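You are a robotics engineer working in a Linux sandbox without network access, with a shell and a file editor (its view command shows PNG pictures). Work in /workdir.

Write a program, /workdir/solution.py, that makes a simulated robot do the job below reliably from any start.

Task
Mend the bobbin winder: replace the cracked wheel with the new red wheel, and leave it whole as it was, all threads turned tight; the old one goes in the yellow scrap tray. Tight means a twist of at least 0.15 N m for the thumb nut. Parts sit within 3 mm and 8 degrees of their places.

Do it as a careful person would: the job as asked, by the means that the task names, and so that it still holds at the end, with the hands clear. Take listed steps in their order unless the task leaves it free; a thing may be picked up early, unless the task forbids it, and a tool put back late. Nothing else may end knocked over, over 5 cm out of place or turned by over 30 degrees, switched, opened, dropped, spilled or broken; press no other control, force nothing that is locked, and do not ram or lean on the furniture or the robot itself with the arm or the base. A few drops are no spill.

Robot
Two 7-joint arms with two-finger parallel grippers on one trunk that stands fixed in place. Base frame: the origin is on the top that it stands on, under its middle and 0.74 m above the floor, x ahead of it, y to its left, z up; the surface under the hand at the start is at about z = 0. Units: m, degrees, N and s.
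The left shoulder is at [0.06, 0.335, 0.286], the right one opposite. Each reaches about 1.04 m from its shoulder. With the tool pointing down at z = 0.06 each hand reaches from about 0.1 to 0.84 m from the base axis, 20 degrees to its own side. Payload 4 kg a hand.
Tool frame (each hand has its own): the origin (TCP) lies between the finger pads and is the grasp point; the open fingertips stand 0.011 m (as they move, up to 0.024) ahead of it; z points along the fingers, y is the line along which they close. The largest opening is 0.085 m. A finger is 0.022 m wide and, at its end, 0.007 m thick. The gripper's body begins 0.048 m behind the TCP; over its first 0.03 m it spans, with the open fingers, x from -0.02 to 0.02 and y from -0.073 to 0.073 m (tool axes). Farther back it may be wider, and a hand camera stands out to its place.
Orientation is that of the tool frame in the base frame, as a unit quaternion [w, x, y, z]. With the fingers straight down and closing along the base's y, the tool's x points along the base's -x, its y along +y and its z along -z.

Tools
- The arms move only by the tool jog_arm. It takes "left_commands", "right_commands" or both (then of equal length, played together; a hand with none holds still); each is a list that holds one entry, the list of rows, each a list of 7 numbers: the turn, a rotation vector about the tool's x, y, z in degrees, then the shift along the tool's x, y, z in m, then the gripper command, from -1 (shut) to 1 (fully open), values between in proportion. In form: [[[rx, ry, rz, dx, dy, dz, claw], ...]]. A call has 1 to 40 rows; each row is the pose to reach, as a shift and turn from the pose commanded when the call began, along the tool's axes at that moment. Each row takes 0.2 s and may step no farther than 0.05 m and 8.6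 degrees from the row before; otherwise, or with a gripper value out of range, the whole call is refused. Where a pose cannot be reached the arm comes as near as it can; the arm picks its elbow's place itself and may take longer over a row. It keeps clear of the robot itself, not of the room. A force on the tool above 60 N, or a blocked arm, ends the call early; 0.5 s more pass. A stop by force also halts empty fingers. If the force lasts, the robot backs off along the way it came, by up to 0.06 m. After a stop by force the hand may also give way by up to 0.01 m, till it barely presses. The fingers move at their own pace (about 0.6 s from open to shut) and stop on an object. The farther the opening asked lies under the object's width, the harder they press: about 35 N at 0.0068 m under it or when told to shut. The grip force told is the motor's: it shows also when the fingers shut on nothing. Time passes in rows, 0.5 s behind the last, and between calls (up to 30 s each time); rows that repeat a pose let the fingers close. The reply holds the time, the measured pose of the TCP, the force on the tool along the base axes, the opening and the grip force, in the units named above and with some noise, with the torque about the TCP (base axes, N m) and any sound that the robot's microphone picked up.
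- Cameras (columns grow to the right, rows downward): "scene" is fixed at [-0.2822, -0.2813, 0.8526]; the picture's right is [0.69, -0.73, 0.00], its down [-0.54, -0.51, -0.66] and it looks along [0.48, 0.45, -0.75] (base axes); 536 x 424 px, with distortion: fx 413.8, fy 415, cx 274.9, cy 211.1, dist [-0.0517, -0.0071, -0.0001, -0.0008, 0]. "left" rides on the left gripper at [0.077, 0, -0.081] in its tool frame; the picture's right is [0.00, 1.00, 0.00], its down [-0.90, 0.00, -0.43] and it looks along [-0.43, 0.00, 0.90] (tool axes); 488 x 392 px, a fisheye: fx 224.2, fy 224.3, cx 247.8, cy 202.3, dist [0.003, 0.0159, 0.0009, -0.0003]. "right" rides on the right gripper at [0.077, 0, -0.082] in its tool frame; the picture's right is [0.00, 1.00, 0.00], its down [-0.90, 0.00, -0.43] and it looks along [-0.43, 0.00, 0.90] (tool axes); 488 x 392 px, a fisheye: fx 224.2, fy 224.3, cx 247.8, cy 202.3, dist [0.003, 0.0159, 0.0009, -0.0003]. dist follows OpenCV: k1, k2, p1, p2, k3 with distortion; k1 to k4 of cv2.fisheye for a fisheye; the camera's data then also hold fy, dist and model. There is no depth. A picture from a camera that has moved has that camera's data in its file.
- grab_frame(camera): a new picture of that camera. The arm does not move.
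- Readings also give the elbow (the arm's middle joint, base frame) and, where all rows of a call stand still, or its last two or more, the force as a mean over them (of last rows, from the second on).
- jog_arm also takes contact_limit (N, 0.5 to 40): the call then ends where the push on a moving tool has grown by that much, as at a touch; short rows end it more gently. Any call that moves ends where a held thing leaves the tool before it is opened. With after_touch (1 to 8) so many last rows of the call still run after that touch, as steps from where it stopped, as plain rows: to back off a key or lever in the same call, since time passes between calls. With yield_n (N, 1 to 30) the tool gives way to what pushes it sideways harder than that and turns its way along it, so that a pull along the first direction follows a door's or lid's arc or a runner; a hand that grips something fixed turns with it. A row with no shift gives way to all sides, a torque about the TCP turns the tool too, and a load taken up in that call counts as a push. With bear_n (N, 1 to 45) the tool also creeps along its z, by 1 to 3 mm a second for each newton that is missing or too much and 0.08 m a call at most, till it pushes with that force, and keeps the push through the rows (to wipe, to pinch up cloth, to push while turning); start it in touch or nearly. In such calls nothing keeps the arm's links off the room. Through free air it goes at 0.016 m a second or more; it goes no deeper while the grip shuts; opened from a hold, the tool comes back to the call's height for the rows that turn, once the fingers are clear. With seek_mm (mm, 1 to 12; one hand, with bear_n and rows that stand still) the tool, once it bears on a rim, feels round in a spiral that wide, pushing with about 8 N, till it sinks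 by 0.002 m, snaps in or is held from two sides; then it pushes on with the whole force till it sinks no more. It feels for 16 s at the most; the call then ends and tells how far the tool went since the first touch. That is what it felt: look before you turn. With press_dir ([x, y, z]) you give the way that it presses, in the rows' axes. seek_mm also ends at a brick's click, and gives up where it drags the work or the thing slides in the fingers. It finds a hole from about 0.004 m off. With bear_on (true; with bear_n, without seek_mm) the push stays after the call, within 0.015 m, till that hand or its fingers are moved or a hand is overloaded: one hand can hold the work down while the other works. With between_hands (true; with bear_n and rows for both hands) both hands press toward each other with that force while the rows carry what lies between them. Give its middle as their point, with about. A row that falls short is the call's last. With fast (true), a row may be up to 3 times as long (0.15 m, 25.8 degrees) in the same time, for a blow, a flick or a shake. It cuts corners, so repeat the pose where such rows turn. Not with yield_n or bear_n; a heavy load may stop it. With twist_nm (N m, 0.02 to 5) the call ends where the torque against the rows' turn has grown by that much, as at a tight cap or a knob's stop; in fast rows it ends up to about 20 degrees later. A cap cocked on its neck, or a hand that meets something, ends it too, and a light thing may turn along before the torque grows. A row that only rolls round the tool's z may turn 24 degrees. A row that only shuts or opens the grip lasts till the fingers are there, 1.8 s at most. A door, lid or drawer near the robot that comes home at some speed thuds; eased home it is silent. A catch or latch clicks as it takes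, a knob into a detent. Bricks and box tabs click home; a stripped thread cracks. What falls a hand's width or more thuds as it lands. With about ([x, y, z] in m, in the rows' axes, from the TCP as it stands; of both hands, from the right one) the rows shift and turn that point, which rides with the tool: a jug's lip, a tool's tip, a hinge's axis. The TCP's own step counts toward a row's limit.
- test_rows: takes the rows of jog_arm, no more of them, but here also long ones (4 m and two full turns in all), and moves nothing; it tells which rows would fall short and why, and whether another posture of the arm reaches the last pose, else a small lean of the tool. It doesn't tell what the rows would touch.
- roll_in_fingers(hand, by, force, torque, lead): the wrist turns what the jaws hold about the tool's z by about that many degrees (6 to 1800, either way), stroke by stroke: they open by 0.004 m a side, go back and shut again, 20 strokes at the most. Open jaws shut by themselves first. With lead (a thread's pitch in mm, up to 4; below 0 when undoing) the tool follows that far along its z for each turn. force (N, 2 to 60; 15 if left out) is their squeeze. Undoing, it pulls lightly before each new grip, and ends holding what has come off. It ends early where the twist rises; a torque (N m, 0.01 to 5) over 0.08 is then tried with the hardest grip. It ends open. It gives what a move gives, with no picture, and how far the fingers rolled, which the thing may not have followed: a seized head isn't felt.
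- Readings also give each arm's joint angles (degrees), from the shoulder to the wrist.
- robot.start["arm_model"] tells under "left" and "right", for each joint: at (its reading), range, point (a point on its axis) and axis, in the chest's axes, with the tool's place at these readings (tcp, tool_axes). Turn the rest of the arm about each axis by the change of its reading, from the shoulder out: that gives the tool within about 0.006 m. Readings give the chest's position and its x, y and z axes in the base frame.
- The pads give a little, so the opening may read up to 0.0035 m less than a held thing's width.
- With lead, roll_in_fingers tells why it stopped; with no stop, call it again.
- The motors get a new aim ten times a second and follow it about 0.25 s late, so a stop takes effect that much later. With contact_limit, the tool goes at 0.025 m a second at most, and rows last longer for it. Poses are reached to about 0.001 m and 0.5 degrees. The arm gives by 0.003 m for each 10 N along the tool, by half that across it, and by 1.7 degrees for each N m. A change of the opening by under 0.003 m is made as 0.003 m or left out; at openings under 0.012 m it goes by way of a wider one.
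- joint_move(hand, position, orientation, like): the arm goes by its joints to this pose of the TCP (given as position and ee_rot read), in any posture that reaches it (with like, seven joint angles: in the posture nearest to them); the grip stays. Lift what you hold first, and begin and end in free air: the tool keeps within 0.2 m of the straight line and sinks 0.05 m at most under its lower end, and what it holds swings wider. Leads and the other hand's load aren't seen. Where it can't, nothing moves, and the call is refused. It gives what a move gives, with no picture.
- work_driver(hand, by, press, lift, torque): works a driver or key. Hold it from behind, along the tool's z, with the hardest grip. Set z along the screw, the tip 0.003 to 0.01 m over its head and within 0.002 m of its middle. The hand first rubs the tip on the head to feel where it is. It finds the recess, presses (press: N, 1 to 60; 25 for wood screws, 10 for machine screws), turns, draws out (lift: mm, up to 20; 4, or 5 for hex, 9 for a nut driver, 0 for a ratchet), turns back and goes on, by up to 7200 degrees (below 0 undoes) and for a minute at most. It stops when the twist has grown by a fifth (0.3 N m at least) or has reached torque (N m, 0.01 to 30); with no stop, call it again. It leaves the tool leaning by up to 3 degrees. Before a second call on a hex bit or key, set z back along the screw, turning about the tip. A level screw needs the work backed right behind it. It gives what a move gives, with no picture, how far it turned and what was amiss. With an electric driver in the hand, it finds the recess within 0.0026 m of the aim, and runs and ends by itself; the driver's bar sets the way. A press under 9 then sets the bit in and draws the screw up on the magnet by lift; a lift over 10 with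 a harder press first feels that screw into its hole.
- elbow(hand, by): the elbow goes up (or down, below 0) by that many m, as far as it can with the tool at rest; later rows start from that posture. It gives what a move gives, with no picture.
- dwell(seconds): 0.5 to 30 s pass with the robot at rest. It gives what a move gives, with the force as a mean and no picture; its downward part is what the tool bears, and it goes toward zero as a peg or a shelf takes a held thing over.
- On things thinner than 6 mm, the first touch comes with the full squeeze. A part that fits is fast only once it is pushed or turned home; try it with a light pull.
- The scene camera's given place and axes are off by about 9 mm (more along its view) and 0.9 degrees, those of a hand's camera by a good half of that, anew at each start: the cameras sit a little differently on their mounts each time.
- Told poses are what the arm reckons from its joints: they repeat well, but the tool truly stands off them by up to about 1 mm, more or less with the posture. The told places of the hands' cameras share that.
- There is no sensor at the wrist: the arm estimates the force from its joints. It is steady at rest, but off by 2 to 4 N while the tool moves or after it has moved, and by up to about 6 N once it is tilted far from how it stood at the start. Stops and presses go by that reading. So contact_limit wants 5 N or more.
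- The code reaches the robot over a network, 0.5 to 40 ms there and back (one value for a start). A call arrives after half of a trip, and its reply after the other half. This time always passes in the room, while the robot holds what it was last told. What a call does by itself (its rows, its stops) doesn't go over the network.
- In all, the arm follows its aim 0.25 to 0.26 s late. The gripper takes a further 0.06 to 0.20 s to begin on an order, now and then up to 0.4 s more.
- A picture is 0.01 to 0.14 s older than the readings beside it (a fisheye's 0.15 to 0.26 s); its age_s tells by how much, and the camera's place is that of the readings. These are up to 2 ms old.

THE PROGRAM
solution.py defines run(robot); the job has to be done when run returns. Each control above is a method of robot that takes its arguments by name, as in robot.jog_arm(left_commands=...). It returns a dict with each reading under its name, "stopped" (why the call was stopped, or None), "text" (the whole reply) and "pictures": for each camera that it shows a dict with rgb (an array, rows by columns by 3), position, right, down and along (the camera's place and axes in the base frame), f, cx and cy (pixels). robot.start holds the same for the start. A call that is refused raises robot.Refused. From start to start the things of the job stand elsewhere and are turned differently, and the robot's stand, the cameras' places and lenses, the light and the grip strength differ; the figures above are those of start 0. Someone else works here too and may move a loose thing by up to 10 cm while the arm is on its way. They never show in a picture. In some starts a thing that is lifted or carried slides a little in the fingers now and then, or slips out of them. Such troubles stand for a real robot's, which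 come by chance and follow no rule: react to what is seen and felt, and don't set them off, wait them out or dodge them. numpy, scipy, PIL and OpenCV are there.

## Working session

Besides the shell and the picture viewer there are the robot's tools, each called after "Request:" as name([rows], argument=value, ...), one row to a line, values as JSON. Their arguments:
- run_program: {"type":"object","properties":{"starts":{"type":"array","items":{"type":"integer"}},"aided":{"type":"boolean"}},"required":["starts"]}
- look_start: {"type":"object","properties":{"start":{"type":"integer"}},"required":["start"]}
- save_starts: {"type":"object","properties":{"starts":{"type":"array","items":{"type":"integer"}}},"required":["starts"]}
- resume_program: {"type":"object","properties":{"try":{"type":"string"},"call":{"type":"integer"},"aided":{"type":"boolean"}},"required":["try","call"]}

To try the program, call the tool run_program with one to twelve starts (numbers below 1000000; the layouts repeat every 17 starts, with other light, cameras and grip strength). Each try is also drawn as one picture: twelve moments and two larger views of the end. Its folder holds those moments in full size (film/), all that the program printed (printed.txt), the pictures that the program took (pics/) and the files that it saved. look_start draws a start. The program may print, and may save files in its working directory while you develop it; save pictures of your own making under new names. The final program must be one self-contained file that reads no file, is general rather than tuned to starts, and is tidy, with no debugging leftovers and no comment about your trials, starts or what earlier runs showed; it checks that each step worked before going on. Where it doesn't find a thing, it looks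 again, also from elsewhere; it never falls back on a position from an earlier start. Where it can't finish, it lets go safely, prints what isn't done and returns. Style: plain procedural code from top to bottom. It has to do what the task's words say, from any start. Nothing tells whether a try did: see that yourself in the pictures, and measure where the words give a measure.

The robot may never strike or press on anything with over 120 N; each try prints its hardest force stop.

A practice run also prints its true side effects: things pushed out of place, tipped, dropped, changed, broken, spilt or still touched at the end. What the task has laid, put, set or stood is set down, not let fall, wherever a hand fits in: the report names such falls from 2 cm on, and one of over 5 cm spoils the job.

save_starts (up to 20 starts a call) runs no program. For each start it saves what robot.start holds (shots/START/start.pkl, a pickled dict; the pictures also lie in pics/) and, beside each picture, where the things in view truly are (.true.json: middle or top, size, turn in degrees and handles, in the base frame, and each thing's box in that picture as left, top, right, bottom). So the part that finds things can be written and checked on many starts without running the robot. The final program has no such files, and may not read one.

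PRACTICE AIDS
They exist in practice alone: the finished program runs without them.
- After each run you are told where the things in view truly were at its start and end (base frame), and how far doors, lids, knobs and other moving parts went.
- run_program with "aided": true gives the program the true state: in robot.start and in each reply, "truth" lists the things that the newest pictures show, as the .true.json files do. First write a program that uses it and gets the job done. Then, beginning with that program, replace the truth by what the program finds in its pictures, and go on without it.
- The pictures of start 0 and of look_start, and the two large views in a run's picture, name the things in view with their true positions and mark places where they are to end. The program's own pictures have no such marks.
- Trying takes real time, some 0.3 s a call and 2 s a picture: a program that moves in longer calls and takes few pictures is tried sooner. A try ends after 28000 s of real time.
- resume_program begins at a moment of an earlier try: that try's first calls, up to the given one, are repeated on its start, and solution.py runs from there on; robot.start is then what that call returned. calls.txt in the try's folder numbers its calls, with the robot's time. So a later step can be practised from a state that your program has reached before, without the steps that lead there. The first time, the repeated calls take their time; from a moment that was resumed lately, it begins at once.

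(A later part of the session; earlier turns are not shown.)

Request:
run_program(starts=[3059,3076,3093,3060,3061,3062,3063,3064,3065,3066,3067,3068])

```text
start 3059: the program ran to its end; ended at 835 s after 395 calls; force stops 0; side effects: none; picture: runs/043_start3059/film.png
truly, at the start (base frame, m): drive wheel middle [0.21, -0.231, 0.034], turned -45.0 degrees; red wheel middle [0.065, -0.193, 0.006], turned 80.0 degrees; winder cover middle [0.23, -0.252, 0.039], turned -45.0 degrees; crank wheel middle [0.21, -0.231, 0.06], turned -45.0 degrees; orange bobbin middle [0.261, -0.282, 0.05], turned -45.0 degrees; thumb nut middle [0.167, -0.188, 0.05], turned -45.0 degrees; thumb nut middle [0.294, -0.315, 0.05], turned -45.0 degrees; cracked wheel middle [0.242, -0.263, 0.02], turned -45.0 degrees; winder scrap top [0.311, -0.409, 0.004], turned -171.0 degrees; leaflet middle [0.349, -0.142, 0.133], turned -45.0 degrees; yellow scrap tray middle [0.311, -0.409, 0.013], turned -171.0 degrees
truly, at the end (base frame, m): drive wheel middle [0.21, -0.231, 0.034], turned -44.0 degrees; winding spindle middle [0.261, -0.282, 0.035], turned -45.0 degrees; red wheel middle [0.242, -0.263, 0.02], turned -171.0 degrees; winder cover middle [0.23, -0.252, 0.038], turned -45.0 degrees; crank wheel middle [0.21, -0.231, 0.06], turned -45.0 degrees; orange bobbin middle [0.26, -0.282, 0.05], turned -45.0 degrees; thumb nut middle [0.167, -0.188, 0.05], turned 12.0 degrees; thumb nut middle [0.294, -0.315, 0.05], turned 50.0 degrees; cracked wheel middle [0.314, -0.408, 0.01], turned -75.0 degrees; winder scrap top [0.311, -0.409, 0.004], turned -171.0 degrees; leaflet middle [0.349, -0.142, 0.133], turned -45.0 degrees; yellow scrap tray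 middle [0.311, -0.409, 0.013], turned -171.0 degrees
The winder is mended and the cracked wheel is in the tray.

start 3076: the program ran to its end; ended at 1171 s after 600 calls; force stops 0; side effects: none; picture: runs/043_start3076/film.png
truly, at the start (base frame, m): drive wheel middle [0.21, -0.231, 0.034], turned -45.0 degrees; red wheel middle [0.065, -0.193, 0.006], turned 80.0 degrees; winder cover middle [0.23, -0.252, 0.039], turned -45.0 degrees; crank wheel middle [0.21, -0.231, 0.06], turned -45.0 degrees; orange bobbin middle [0.261, -0.282, 0.05], turned -45.0 degrees; thumb nut middle [0.167, -0.188, 0.05], turned -45.0 degrees; thumb nut middle [0.294, -0.315, 0.05], turned -45.0 degrees; cracked wheel middle [0.242, -0.263, 0.02], turned -45.0 degrees; winder scrap top [0.311, -0.409, 0.004], turned -171.0 degrees; leaflet middle [0.349, -0.142, 0.133], turned -45.0 degrees; yellow scrap tray middle [0.311, -0.409, 0.013], turned -171.0 degrees
truly, at the end (base frame, m): drive wheel middle [0.21, -0.231, 0.034], turned -44.0 degrees; red wheel middle [0.242, -0.263, 0.02], turned -176.0 degrees; winder cover middle [0.23, -0.252, 0.038], turned -45.0 degrees; crank wheel middle [0.209, -0.232, 0.06], turned -45.0 degrees; orange bobbin middle [0.26, -0.282, 0.05], turned -44.0 degrees; thumb nut middle [0.167, -0.188, 0.05], turned 87.0 degrees; thumb nut middle [0.294, -0.315, 0.05], turned 140.0 degrees; cracked wheel middle [0.31, -0.409, 0.01], turned -74.0 degrees; winder scrap top [0.311, -0.409, 0.004], turned -171.0 degrees; leaflet middle [0.349, -0.142, 0.133], turned -45.0 degrees; yellow scrap tray middle [0.311, -0.409, 0.013], turned -171.0 degrees
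Setback: the second nut slipped out of the fingers.
Setback: the cover slipped out of the fingers.
Setback: the cover slipped out of the fingers.
Setback: the first nut is not where it was.
The winder is mended and the cracked wheel is in the tray.

start 3093: the program ran to its end; ended at 886 s after 407 calls; force stops 0; side effects: none; picture: runs/043_start3093/film.png
truly, at the start (base frame, m): drive wheel middle [0.21, -0.231, 0.034], turned -45.0 degrees; red wheel middle [0.065, -0.193, 0.006], turned 80.0 degrees; winder cover middle [0.23, -0.252, 0.039], turned -45.0 degrees; crank wheel middle [0.21, -0.231, 0.06], turned -45.0 degrees; orange bobbin middle [0.261, -0.282, 0.05], turned -45.0 degrees; thumb nut middle [0.167, -0.188, 0.05], turned -45.0 degrees; thumb nut middle [0.294, -0.315, 0.05], turned -45.0 degrees; cracked wheel middle [0.242, -0.263, 0.02], turned -45.0 degrees; winder scrap top [0.311, -0.409, 0.004], turned -171.0 degrees; leaflet middle [0.349, -0.142, 0.133], turned -45.0 degrees; yellow scrap tray middle [0.311, -0.409, 0.013], turned -171.0 degrees
truly, at the end (base frame, m): drive wheel middle [0.21, -0.231, 0.034], turned -45.0 degrees; red wheel middle [0.242, -0.263, 0.02], turned 81.0 degrees; winder cover middle [0.231, -0.252, 0.038], turned -44.0 degrees; crank wheel middle [0.21, -0.232, 0.06], turned -45.0 degrees; orange bobbin middle [0.261, -0.282, 0.05], turned -44.0 degrees; thumb nut middle [0.167, -0.188, 0.05], turned 17.0 degrees; thumb nut middle [0.294, -0.315, 0.05], turned 22.0 degrees; cracked wheel middle [0.311, -0.406, 0.01], turned -75.0 degrees; winder scrap top [0.311, -0.409, 0.004], turned -171.0 degrees; leaflet middle [0.349, -0.142, 0.133], turned -45.0 degrees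; yellow scrap tray middle [0.311, -0.409, 0.013], turned -171.0 degrees
The winder is mended and the cracked wheel is in the tray.

start 3060: the program ran to its end; ended at 840 s after 401 calls; force stops 0; side effects: none; picture: runs/043_start3060/film.png
truly, at the start (base frame, m): drive wheel middle [0.185, 0.188, 0.034], turned -90.0 degrees; winding spindle middle [0.185, 0.116, 0.035], turned -90.0 degrees; red wheel middle [0.1, 0.186, 0.006], turned -117.0 degrees; winder cover middle [0.185, 0.159, 0.039], turned -90.0 degrees; crank wheel middle [0.185, 0.188, 0.06], turned -90.0 degrees; orange bobbin middle [0.185, 0.116, 0.05], turned -90.0 degrees; thumb nut middle [0.185, 0.249, 0.05], turned -90.0 degrees; thumb nut middle [0.185, 0.069, 0.05], turned -90.0 degrees; cracked wheel middle [0.185, 0.143, 0.02], turned -90.0 degrees; winder scrap top [0.145, -0.15, 0.004], turned -90.0 degrees; leaflet middle [0.5, 0.103, 0.133], turned -87.0 degrees
truly, at the end (base frame, m): drive wheel middle [0.185, 0.188, 0.034], turned -90.0 degrees; winding spindle middle [0.185, 0.116, 0.035], turned -90.0 degrees; red wheel middle [0.185, 0.143, 0.02], turned -177.0 degrees; winder cover middle [0.186, 0.159, 0.038], turned -90.0 degrees; crank wheel middle [0.185, 0.188, 0.06], turned -90.0 degrees; orange bobbin middle [0.185, 0.116, 0.05], turned -76.0 degrees; thumb nut middle [0.185, 0.249, 0.05], turned -27.0 degrees; thumb nut middle [0.185, 0.069, 0.05], turned -11.0 degrees; cracked wheel middle [0.144, -0.14, 0.01], turned -135.0 degrees; winder scrap top [0.145, -0.15, 0.004], turned -90.0 degrees; leaflet middle [0.5, 0.103, 0.133], turned -87.0 degrees
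Setback: the cover was not between the fingers.
The winder is mended and the cracked wheel is in the tray.

start 3061: the program ran to its end; ended at 855 s after 398 calls; force stops 0; side effects: none; picture: runs/043_start3061/film.png
truly, at the start (base frame, m): drive wheel middle [0.21, -0.231, 0.034], turned -45.0 degrees; red wheel middle [0.001, -0.168, 0.006], turned -28.0 degrees; winder cover middle [0.23, -0.252, 0.039], turned -45.0 degrees; crank wheel middle [0.21, -0.231, 0.06], turned -45.0 degrees; orange bobbin middle [0.261, -0.282, 0.05], turned -45.0 degrees; thumb nut middle [0.167, -0.188, 0.05], turned -45.0 degrees; thumb nut middle [0.294, -0.315, 0.05], turned -45.0 degrees; cracked wheel middle [0.242, -0.263, 0.02], turned -45.0 degrees; winder scrap top [0.421, -0.499, 0.004], turned -45.0 degrees; leaflet middle [0.413, -0.079, 0.133], turned -33.0 degrees; yellow scrap tray middle [0.421, -0.499, 0.013], turned -45.0 degrees
truly, at the end (base frame, m): drive wheel middle [0.21, -0.231, 0.034], turned -37.0 degrees; winding spindle middle [0.261, -0.282, 0.035], turned -43.0 degrees; red wheel middle [0.242, -0.263, 0.02], turned 77.0 degrees; winder cover middle [0.231, -0.252, 0.038], turned -45.0 degrees; crank wheel middle [0.21, -0.231, 0.06], turned -45.0 degrees; orange bobbin middle [0.261, -0.282, 0.05], turned -45.0 degrees; thumb nut middle [0.167, -0.188, 0.05], turned 15.0 degrees; thumb nut middle [0.294, -0.315, 0.05], turned 172.0 degrees; cracked wheel middle [0.417, -0.496, 0.01], turned -30.0 degrees; winder scrap top [0.421, -0.499, 0.004], turned -45.0 degrees; leaflet middle [0.413, -0.079, 0.133], turned -33.0 degrees; yellow scrap tray middle [0.421, -0.499, 0.013], turned -45.0 degrees
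The winder is mended and the cracked wheel is in the tray.

start 3062: the program ran to its end; ended at 816 s after 381 calls; force stops 0; side effects: none; picture: runs/043_start3062/film.png
truly, at the start (base frame, m): drive wheel middle [0.21, -0.231, 0.034], turned -45.0 degrees; red wheel middle [0.073, -0.126, 0.006], turned 15.0 degrees; winder cover middle [0.23, -0.252, 0.039], turned -45.0 degrees; crank wheel middle [0.21, -0.231, 0.06], turned -45.0 degrees; orange bobbin middle [0.261, -0.282, 0.05], turned -45.0 degrees; thumb nut middle [0.167, -0.188, 0.05], turned -45.0 degrees; thumb nut middle [0.294, -0.315, 0.05], turned -45.0 degrees; cracked wheel middle [0.242, -0.263, 0.02], turned -45.0 degrees; winder scrap top [0.367, -0.378, 0.004], turned 32.0 degrees; leaflet middle [0.371, -0.116, 0.133], turned -45.0 degrees; yellow scrap tray middle [0.367, -0.378, 0.013], turned 32.0 degrees
truly, at the end (base frame, m): drive wheel middle [0.21, -0.231, 0.034], turned -45.0 degrees; winding spindle middle [0.261, -0.282, 0.035], turned -45.0 degrees; red wheel middle [0.242, -0.263, 0.02], turned 106.0 degrees; winder cover middle [0.23, -0.252, 0.038], turned -45.0 degrees; crank wheel middle [0.21, -0.232, 0.06], turned -45.0 degrees; orange bobbin middle [0.261, -0.282, 0.05], turned -45.0 degrees; thumb nut middle [0.167, -0.188, 0.05], turned 105.0 degrees; thumb nut middle [0.294, -0.315, 0.05], turned 38.0 degrees; cracked wheel middle [0.368, -0.374, 0.01], turned -59.0 degrees; winder scrap top [0.367, -0.379, 0.004], turned 32.0 degrees; leaflet middle [0.371, -0.116, 0.133], turned -45.0 degrees; yellow scrap tray middle [0.367, -0.379, 0.013], turned 32.0 degrees
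The winder is mended and the cracked wheel is in the tray.

start 3063: the program ran to its end; ended at 1395 s after 918 calls; force stops 0; side effects: none; picture: runs/043_start3063/film.png
truly, at the start (base frame, m): drive wheel middle [0.185, 0.188, 0.034], turned -90.0 degrees; red wheel middle [0.003, 0.21, 0.006], turned 159.0 degrees; winder cover middle [0.185, 0.159, 0.039], turned -90.0 degrees; crank wheel middle [0.185, 0.188, 0.06], turned -90.0 degrees; orange bobbin middle [0.185, 0.116, 0.05], turned -90.0 degrees; thumb nut middle [0.185, 0.249, 0.05], turned -90.0 degrees; thumb nut middle [0.185, 0.069, 0.05], turned -90.0 degrees; cracked wheel middle [0.185, 0.143, 0.02], turned -90.0 degrees; winder scrap top [0.145, -0.15, 0.004], turned -90.0 degrees; leaflet middle [0.478, 0.202, 0.133], turned -80.0 degrees; yellow scrap tray middle [0.145, -0.15, 0.013], turned -90.0 degrees
truly, at the end (base frame, m): drive wheel middle [0.185, 0.188, 0.034], turned -91.0 degrees; red wheel middle [0.185, 0.142, 0.02], turned 128.0 degrees; winder cover middle [0.185, 0.159, 0.038], turned -90.0 degrees; crank wheel middle [0.185, 0.189, 0.06], turned -90.0 degrees; orange bobbin middle [0.185, 0.117, 0.05], turned -75.0 degrees; thumb nut middle [0.185, 0.249, 0.05], turned -23.0 degrees; thumb nut middle [0.185, 0.069, 0.05], turned 0.0 degrees; cracked wheel middle [0.149, -0.139, 0.01], turned -151.0 degrees; winder scrap top [0.145, -0.149, 0.004], turned -90.0 degrees; leaflet middle [0.478, 0.202, 0.133], turned -80.0 degrees
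Setback: the cracked wheel slipped out of the fingers.
Setback: the cracked wheel was not between the fingers.
Setback: the cracked wheel was not between the fingers.
Setback: the cracked wheel was not between the fingers.
The winder is mended and the cracked wheel is in the tray.

start 3064: the program ran to its end; ended at 1044 s after 499 calls; force stops 0; side effects: none; picture: runs/043_start3064/film.png
truly, at the start (base frame, m): drive wheel middle [0.21, -0.231, 0.034], turned -45.0 degrees; red wheel middle [0.302, -0.199, 0.006], turned -90.0 degrees; winder cover middle [0.23, -0.252, 0.039], turned -45.0 degrees; crank wheel middle [0.21, -0.231, 0.06], turned -45.0 degrees; orange bobbin middle [0.261, -0.282, 0.05], turned -45.0 degrees; thumb nut middle [0.167, -0.188, 0.05], turned -45.0 degrees; thumb nut middle [0.294, -0.315, 0.05], turned -45.0 degrees; cracked wheel middle [0.242, -0.263, 0.02], turned -45.0 degrees; winder scrap top [0.205, -0.373, 0.004], turned -129.0 degrees; leaflet middle [0.456, -0.109, 0.133], turned -46.0 degrees; yellow scrap tray middle [0.205, -0.373, 0.013], turned -129.0 degrees
truly, at the end (base frame, m): drive wheel middle [0.21, -0.231, 0.034], turned -45.0 degrees; winding spindle middle [0.261, -0.282, 0.035], turned -40.0 degrees; red wheel middle [0.242, -0.263, 0.02], turned -45.0 degrees; winder cover middle [0.23, -0.252, 0.038], turned -45.0 degrees; crank wheel middle [0.21, -0.231, 0.06], turned -45.0 degrees; orange bobbin middle [0.261, -0.282, 0.05], turned -46.0 degrees; thumb nut middle [0.167, -0.188, 0.05], turned 13.0 degrees; thumb nut middle [0.294, -0.315, 0.05], turned 97.0 degrees; cracked wheel middle [0.197, -0.365, 0.01], turned -44.0 degrees; winder scrap top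 [0.204, -0.374, 0.004], turned -128.0 degrees; leaflet middle [0.456, -0.109, 0.133], turned -46.0 degrees
Setback: the cover slipped out of the fingers.
Setback: the cover slipped out of the fingers.
Setback: the crank was not between the fingers.
The winder is mended and the cracked wheel is in the tray.

start 3065: the program ran to its end; ended at 844 s after 392 calls; force stops 0; side effects: none; picture: runs/043_start3065/film.png
truly, at the start (base frame, m): drive wheel middle [0.21, -0.231, 0.034], turned -45.0 degrees; winding spindle middle [0.261, -0.282, 0.035], turned -45.0 degrees; red wheel middle [0.061, -0.168, 0.006], turned 33.0 degrees; winder cover middle [0.23, -0.252, 0.039], turned -45.0 degrees; crank wheel middle [0.21, -0.231, 0.06], turned -45.0 degrees; orange bobbin middle [0.261, -0.282, 0.05], turned -45.0 degrees; thumb nut middle [0.167, -0.188, 0.05], turned -45.0 degrees; thumb nut middle [0.294, -0.315, 0.05], turned -45.0 degrees; cracked wheel middle [0.242, -0.263, 0.02], turned -45.0 degrees; winder scrap top [0.386, -0.348, 0.004], turned 81.0 degrees; leaflet middle [0.414, -0.051, 0.133], turned -41.0 degrees; yellow scrap tray middle [0.386, -0.348, 0.013], turned 81.0 degrees
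truly, at the end (base frame, m): drive wheel middle [0.21, -0.232, 0.034], turned -45.0 degrees; winding spindle middle [0.261, -0.282, 0.035], turned -45.0 degrees; red wheel middle [0.242, -0.263, 0.02], turned 34.0 degrees; winder cover middle [0.231, -0.252, 0.038], turned -45.0 degrees; crank wheel middle [0.21, -0.232, 0.06], turned -44.0 degrees; orange bobbin middle [0.261, -0.282, 0.05], turned -45.0 degrees; thumb nut middle [0.167, -0.188, 0.05], turned -3.0 degrees; thumb nut middle [0.294, -0.315, 0.05], turned 43.0 degrees; cracked wheel middle [0.381, -0.345, 0.01], turned -46.0 degrees; winder scrap top [0.386, -0.348, 0.004], turned 81.0 degrees; leaflet middle [0.414, -0.051, 0.133], turned -41.0 degrees
The winder is mended and the cracked wheel is in the tray.

start 3066: the program ran to its end; ended at 898 s after 404 calls; force stops 0; side effects: none; picture: runs/043_start3066/film.png
truly, at the start (base frame, m): drive wheel middle [0.21, -0.231, 0.034], turned -45.0 degrees; red wheel middle [0.263, -0.176, 0.006], turned -139.0 degrees; winder cover middle [0.23, -0.252, 0.039], turned -45.0 degrees; crank wheel middle [0.21, -0.231, 0.06], turned -45.0 degrees; orange bobbin middle [0.261, -0.282, 0.05], turned -45.0 degrees; thumb nut middle [0.167, -0.188, 0.05], turned -45.0 degrees; thumb nut middle [0.294, -0.315, 0.05], turned -45.0 degrees; cracked wheel middle [0.242, -0.263, 0.02], turned -45.0 degrees; winder scrap top [0.421, -0.499, 0.004], turned -45.0 degrees; leaflet middle [0.352, -0.044, 0.133], turned -48.0 degrees; yellow scrap tray middle [0.421, -0.499, 0.013], turned -45.0 degrees
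truly, at the end (base frame, m): drive wheel middle [0.21, -0.231, 0.034], turned -43.0 degrees; winding spindle middle [0.26, -0.282, 0.035], turned -45.0 degrees; red wheel middle [0.242, -0.263, 0.02], turned -80.0 degrees; winder cover middle [0.23, -0.251, 0.038], turned -45.0 degrees; crank wheel middle [0.21, -0.231, 0.06], turned -45.0 degrees; orange bobbin middle [0.261, -0.282, 0.05], turned -45.0 degrees; thumb nut middle [0.167, -0.188, 0.05], turned 30.0 degrees; thumb nut middle [0.294, -0.315, 0.05], turned 24.0 degrees; cracked wheel middle [0.416, -0.493, 0.01], turned -105.0 degrees; winder scrap top [0.421, -0.499, 0.004], turned -45.0 degrees; leaflet middle [0.352, -0.044, 0.133], turned -48.0 degrees; yellow scrap tray middle [0.421, -0.499, 0.013], turned -45.0 degrees
The winder is mended and the cracked wheel is in the tray.

start 3067: the program ran to its end; ended at 890 s after 396 calls; force stops 0; side effects: none; picture: runs/043_start3067/film.png
truly, at the start (base frame, m): drive wheel middle [0.21, -0.231, 0.034], turned -45.0 degrees; red wheel middle [0.089, -0.112, 0.006], turned -41.0 degrees; winder cover middle [0.231, -0.252, 0.039], turned -45.0 degrees; crank wheel middle [0.21, -0.231, 0.06], turned -45.0 degrees; orange bobbin middle [0.261, -0.282, 0.05], turned -45.0 degrees; thumb nut middle [0.167, -0.188, 0.05], turned -45.0 degrees; thumb nut middle [0.294, -0.315, 0.05], turned -45.0 degrees; cracked wheel middle [0.242, -0.263, 0.02], turned -45.0 degrees; winder scrap top [0.421, -0.499, 0.004], turned -45.0 degrees; yellow scrap tray middle [0.421, -0.499, 0.013], turned -45.0 degrees; leaflet middle [0.365, 0.015, 0.133], turned -62.0 degrees
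truly, at the end (base frame, m): drive wheel middle [0.21, -0.231, 0.034], turned -45.0 degrees; winding spindle middle [0.261, -0.282, 0.035], turned -45.0 degrees; red wheel middle [0.242, -0.263, 0.02], turned 4.0 degrees; winder cover middle [0.231, -0.251, 0.038], turned -45.0 degrees; crank wheel middle [0.21, -0.232, 0.06], turned -45.0 degrees; orange bobbin middle [0.261, -0.282, 0.05], turned -45.0 degrees; thumb nut middle [0.167, -0.188, 0.05], turned 15.0 degrees; thumb nut middle [0.294, -0.315, 0.05], turned 38.0 degrees; cracked wheel middle [0.419, -0.497, 0.01], turned 15.0 degrees; winder scrap top [0.421, -0.499, 0.004], turned -45.0 degrees; leaflet middle [0.365, 0.015, 0.133], turned -62.0 degrees; yellow scrap tray middle [0.421, -0.499, 0.013], turned -45.0 degrees
The winder is mended and the cracked wheel is in the tray.

start 3068: the program ran to its end; ended at 870 s after 395 calls; force stops 0; side effects: none; picture: runs/043_start3068/film.png
truly, at the start (base frame, m): drive wheel middle [0.21, -0.231, 0.034], turned -45.0 degrees; red wheel middle [0.146, -0.084, 0.006], turned -178.0 degrees; winder cover middle [0.23, -0.252, 0.039], turned -45.0 degrees; crank wheel middle [0.21, -0.231, 0.06], turned -45.0 degrees; orange bobbin middle [0.261, -0.282, 0.05], turned -45.0 degrees; thumb nut middle [0.167, -0.188, 0.05], turned -45.0 degrees; thumb nut middle [0.294, -0.315, 0.05], turned -45.0 degrees; cracked wheel middle [0.242, -0.263, 0.02], turned -45.0 degrees; winder scrap top [0.421, -0.499, 0.004], turned -45.0 degrees; yellow scrap tray middle [0.421, -0.499, 0.013], turned -45.0 degrees; leaflet middle [0.447, -0.082, 0.133], turned -36.0 degrees
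truly, at the end (base frame, m): drive wheel middle [0.21, -0.231, 0.034], turned -45.0 degrees; winding spindle middle [0.26, -0.282, 0.035], turned -45.0 degrees; red wheel middle [0.242, -0.263, 0.02], turned -163.0 degrees; winder cover middle [0.23, -0.251, 0.038], turned -45.0 degrees; crank wheel middle [0.21, -0.232, 0.06], turned -44.0 degrees; orange bobbin middle [0.261, -0.282, 0.05], turned -45.0 degrees; thumb nut middle [0.167, -0.188, 0.05], turned 13.0 degrees; thumb nut middle [0.294, -0.315, 0.05], turned 22.0 degrees; cracked wheel middle [0.418, -0.499, 0.01], turned -30.0 degrees; winder scrap top [0.421, -0.499, 0.004], turned -45.0 degrees; leaflet middle [0.447, -0.082, 0.133], turned -36.0 degrees; yellow scrap tray middle [0.421, -0.499, 0.013], turned -45.0 degrees
The winder is mended and the cracked wheel is in the tray.
```

```bash
cd /workdir && ls runs/043_start3063 runs/043_start3063/film && for s in 3060 3063 3064 3076; do echo == $s; cat runs/043_start$s/printed.txt; ls runs/043_start$s/pics | wc -l; done; head -5 runs/043_start3063/calls.txt | cut -c1-250; grep -c . runs/043_start3063/calls.txt
```

```text
runs/043_start3063:
calls.txt
film
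film.png
pics
printed.txt
solution.py

runs/043_start3063/film:
00_0s.png
01_49s.png
02_86s.png
03_138s.png
04_228s.png
05_356s.png
06_489s.png
07_668s.png
08_822s.png
09_1010s.png
10_1185s.png
11_1395s.png
== 3060
Setback: the cover was not between the fingers.
The winder is mended and the cracked wheel is in the tray.
62
== 3063
Setback: the cracked wheel slipped out of the fingers.
Setback: the cracked wheel was not between the fingers.
Setback: the cracked wheel was not between the fingers.
Setback: the cracked wheel was not between the fingers.
The winder is mended and the cracked wheel is in the tray.
296
== 3064
Setback: the cover slipped out of the fingers.
Setback: the cover slipped out of the fingers.
Setback: the crank was not between the fingers.
The winder is mended and the cracked wheel is in the tray.
88
== 3076
Setback: the second nut slipped out of the fingers.
Setback: the cover slipped out of the fingers.
Setback: the cover slipped out of the fingers.
Setback: the first nut is not where it was.
The winder is mended and the cracked wheel is in the tray.
98
1 0.9 s elbow
2 3.6 s jog_arm
3 7.8 s jog_arm
4 9.7 s jog_arm
5 10.7 s jog_arm
918
```

View /workdir/runs/043_start3063/film.png

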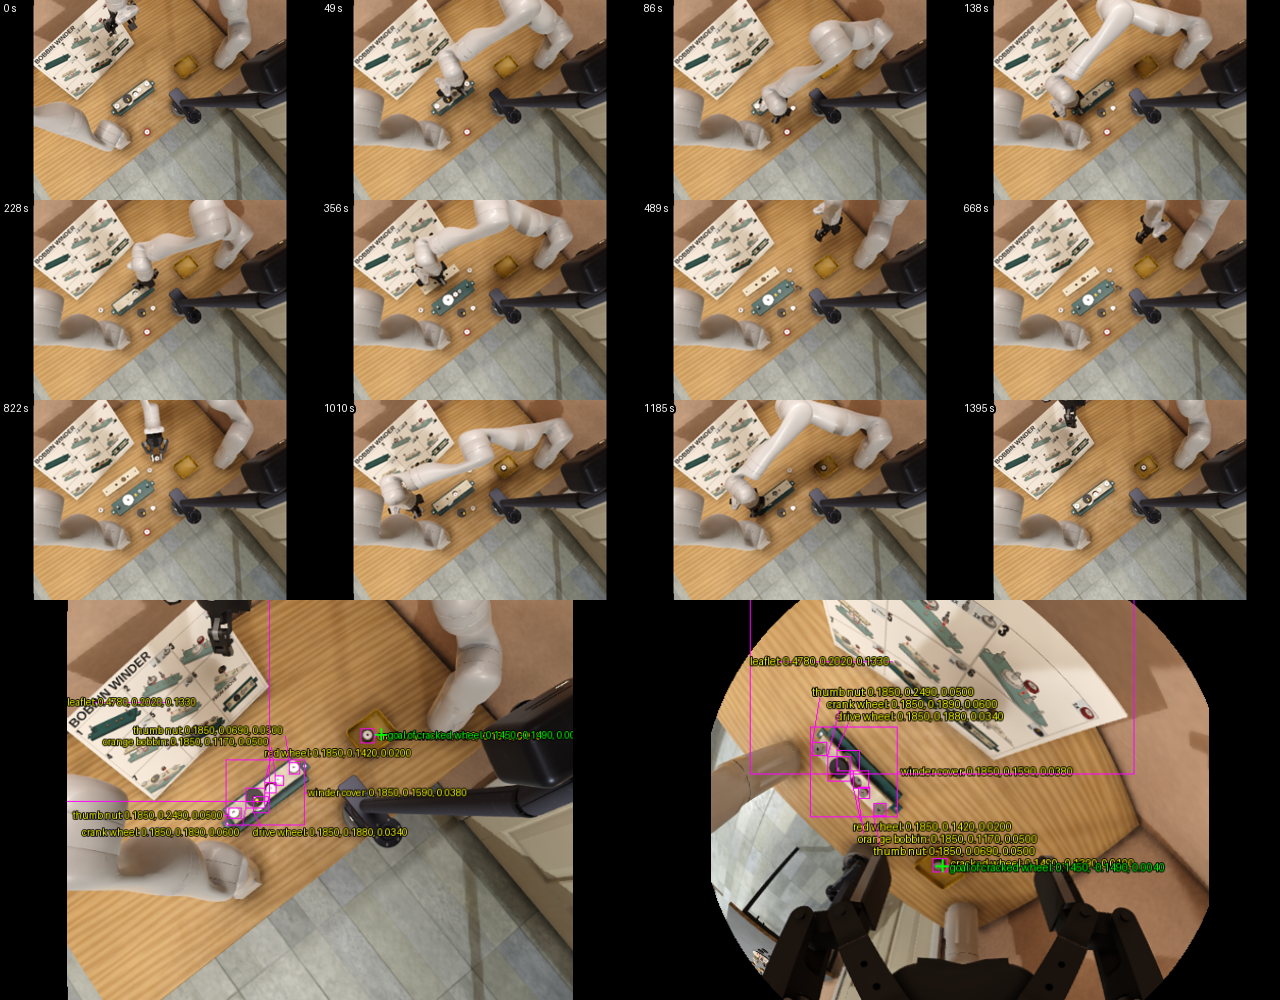

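View /workdir/runs/043_start3076/film.png

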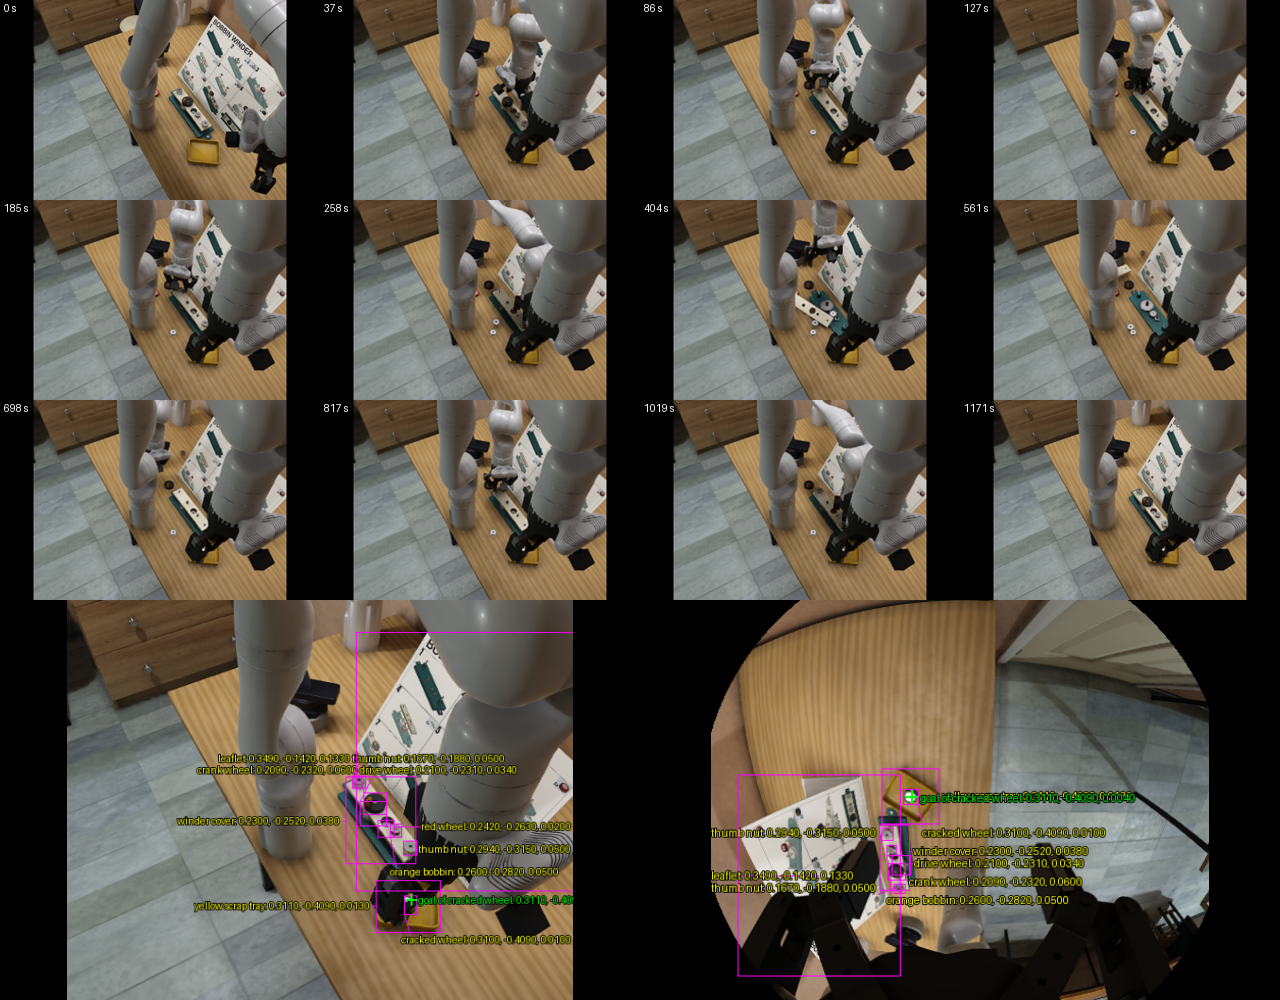

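View /workdir/runs/043_start3064/film.png

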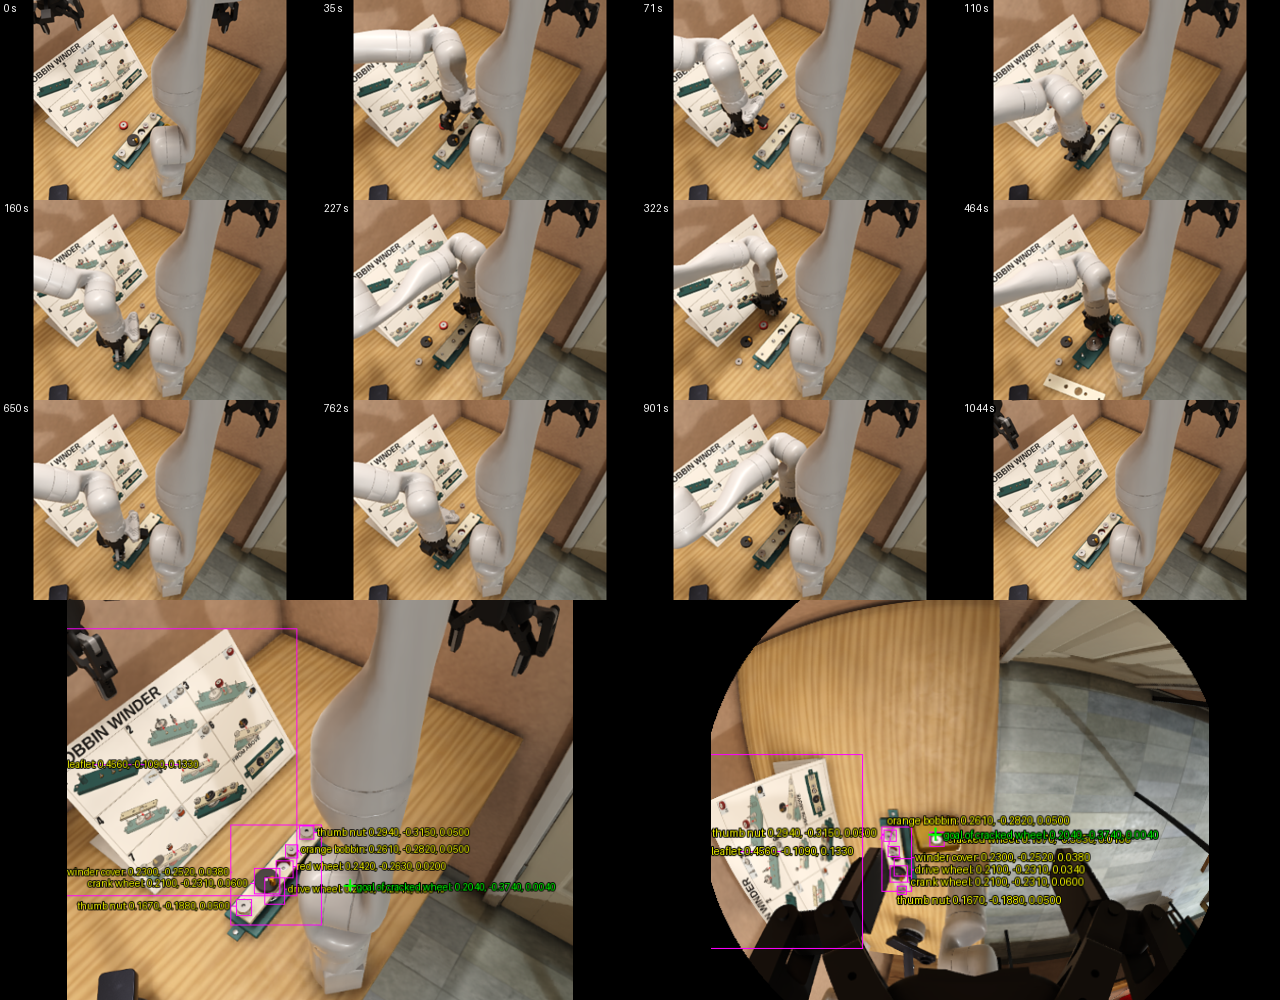

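```bash
cd /workdir && md5sum solution.py final_v11.py runs/043_start3068/solution.py; grep -nE "^(import|from) " solution.py; grep -nE "open\(|pickle|truth|\.save|imwrite|np\.load|DEBUG|log\(" solution.py | head; grep -n "print(" solution.py; grep -nE "0\.19|TIGHT" solution.py; python3 -m pyflakes solution.py 2>/dev/null | head
```

```text
3c5df4d4a416a77b1e906be11191e06a  solution.py
3c5df4d4a416a77b1e906be11191e06a  final_v11.py
3c5df4d4a416a77b1e906be11191e06a  runs/043_start3068/solution.py
7:from types import SimpleNamespace
9:import cv2
10:import numpy as np
11:from scipy.optimize import least_squares
12:from scipy.sparse.csgraph import dijkstra
13:from scipy.spatial.distance import cdist
14:from scipy.spatial.transform import Rotation
192:    view.shades = np.log(rgb + 25)
193:    red, green, blue = np.moveaxis(np.log(rgb + 12), -1, 0)
1625:            print(f"Setback: {setback}.")
1647:            print(f"While clearing the hands: {trouble}")
1664:            print(f"Stopped because {trouble}. Not done: " + "; ".join(what for what, _, _ in STEPS[index:]) + ".")
1667:    print("The winder is mended and the cracked wheel is in the tray.")
153:    [(leaning(oblong(0.195, 0.133, 0, 8, 6), 0.148), PALE, 0.7),
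739:    poses = grid(place[0] + ticks, place[1] + ticks, [0.13, 0.16, 0.19], ALL_YAWS[::2], [-25, 0, 25])
1395:    return twist_reaches(job, arm, name, middle, 0.19)
```

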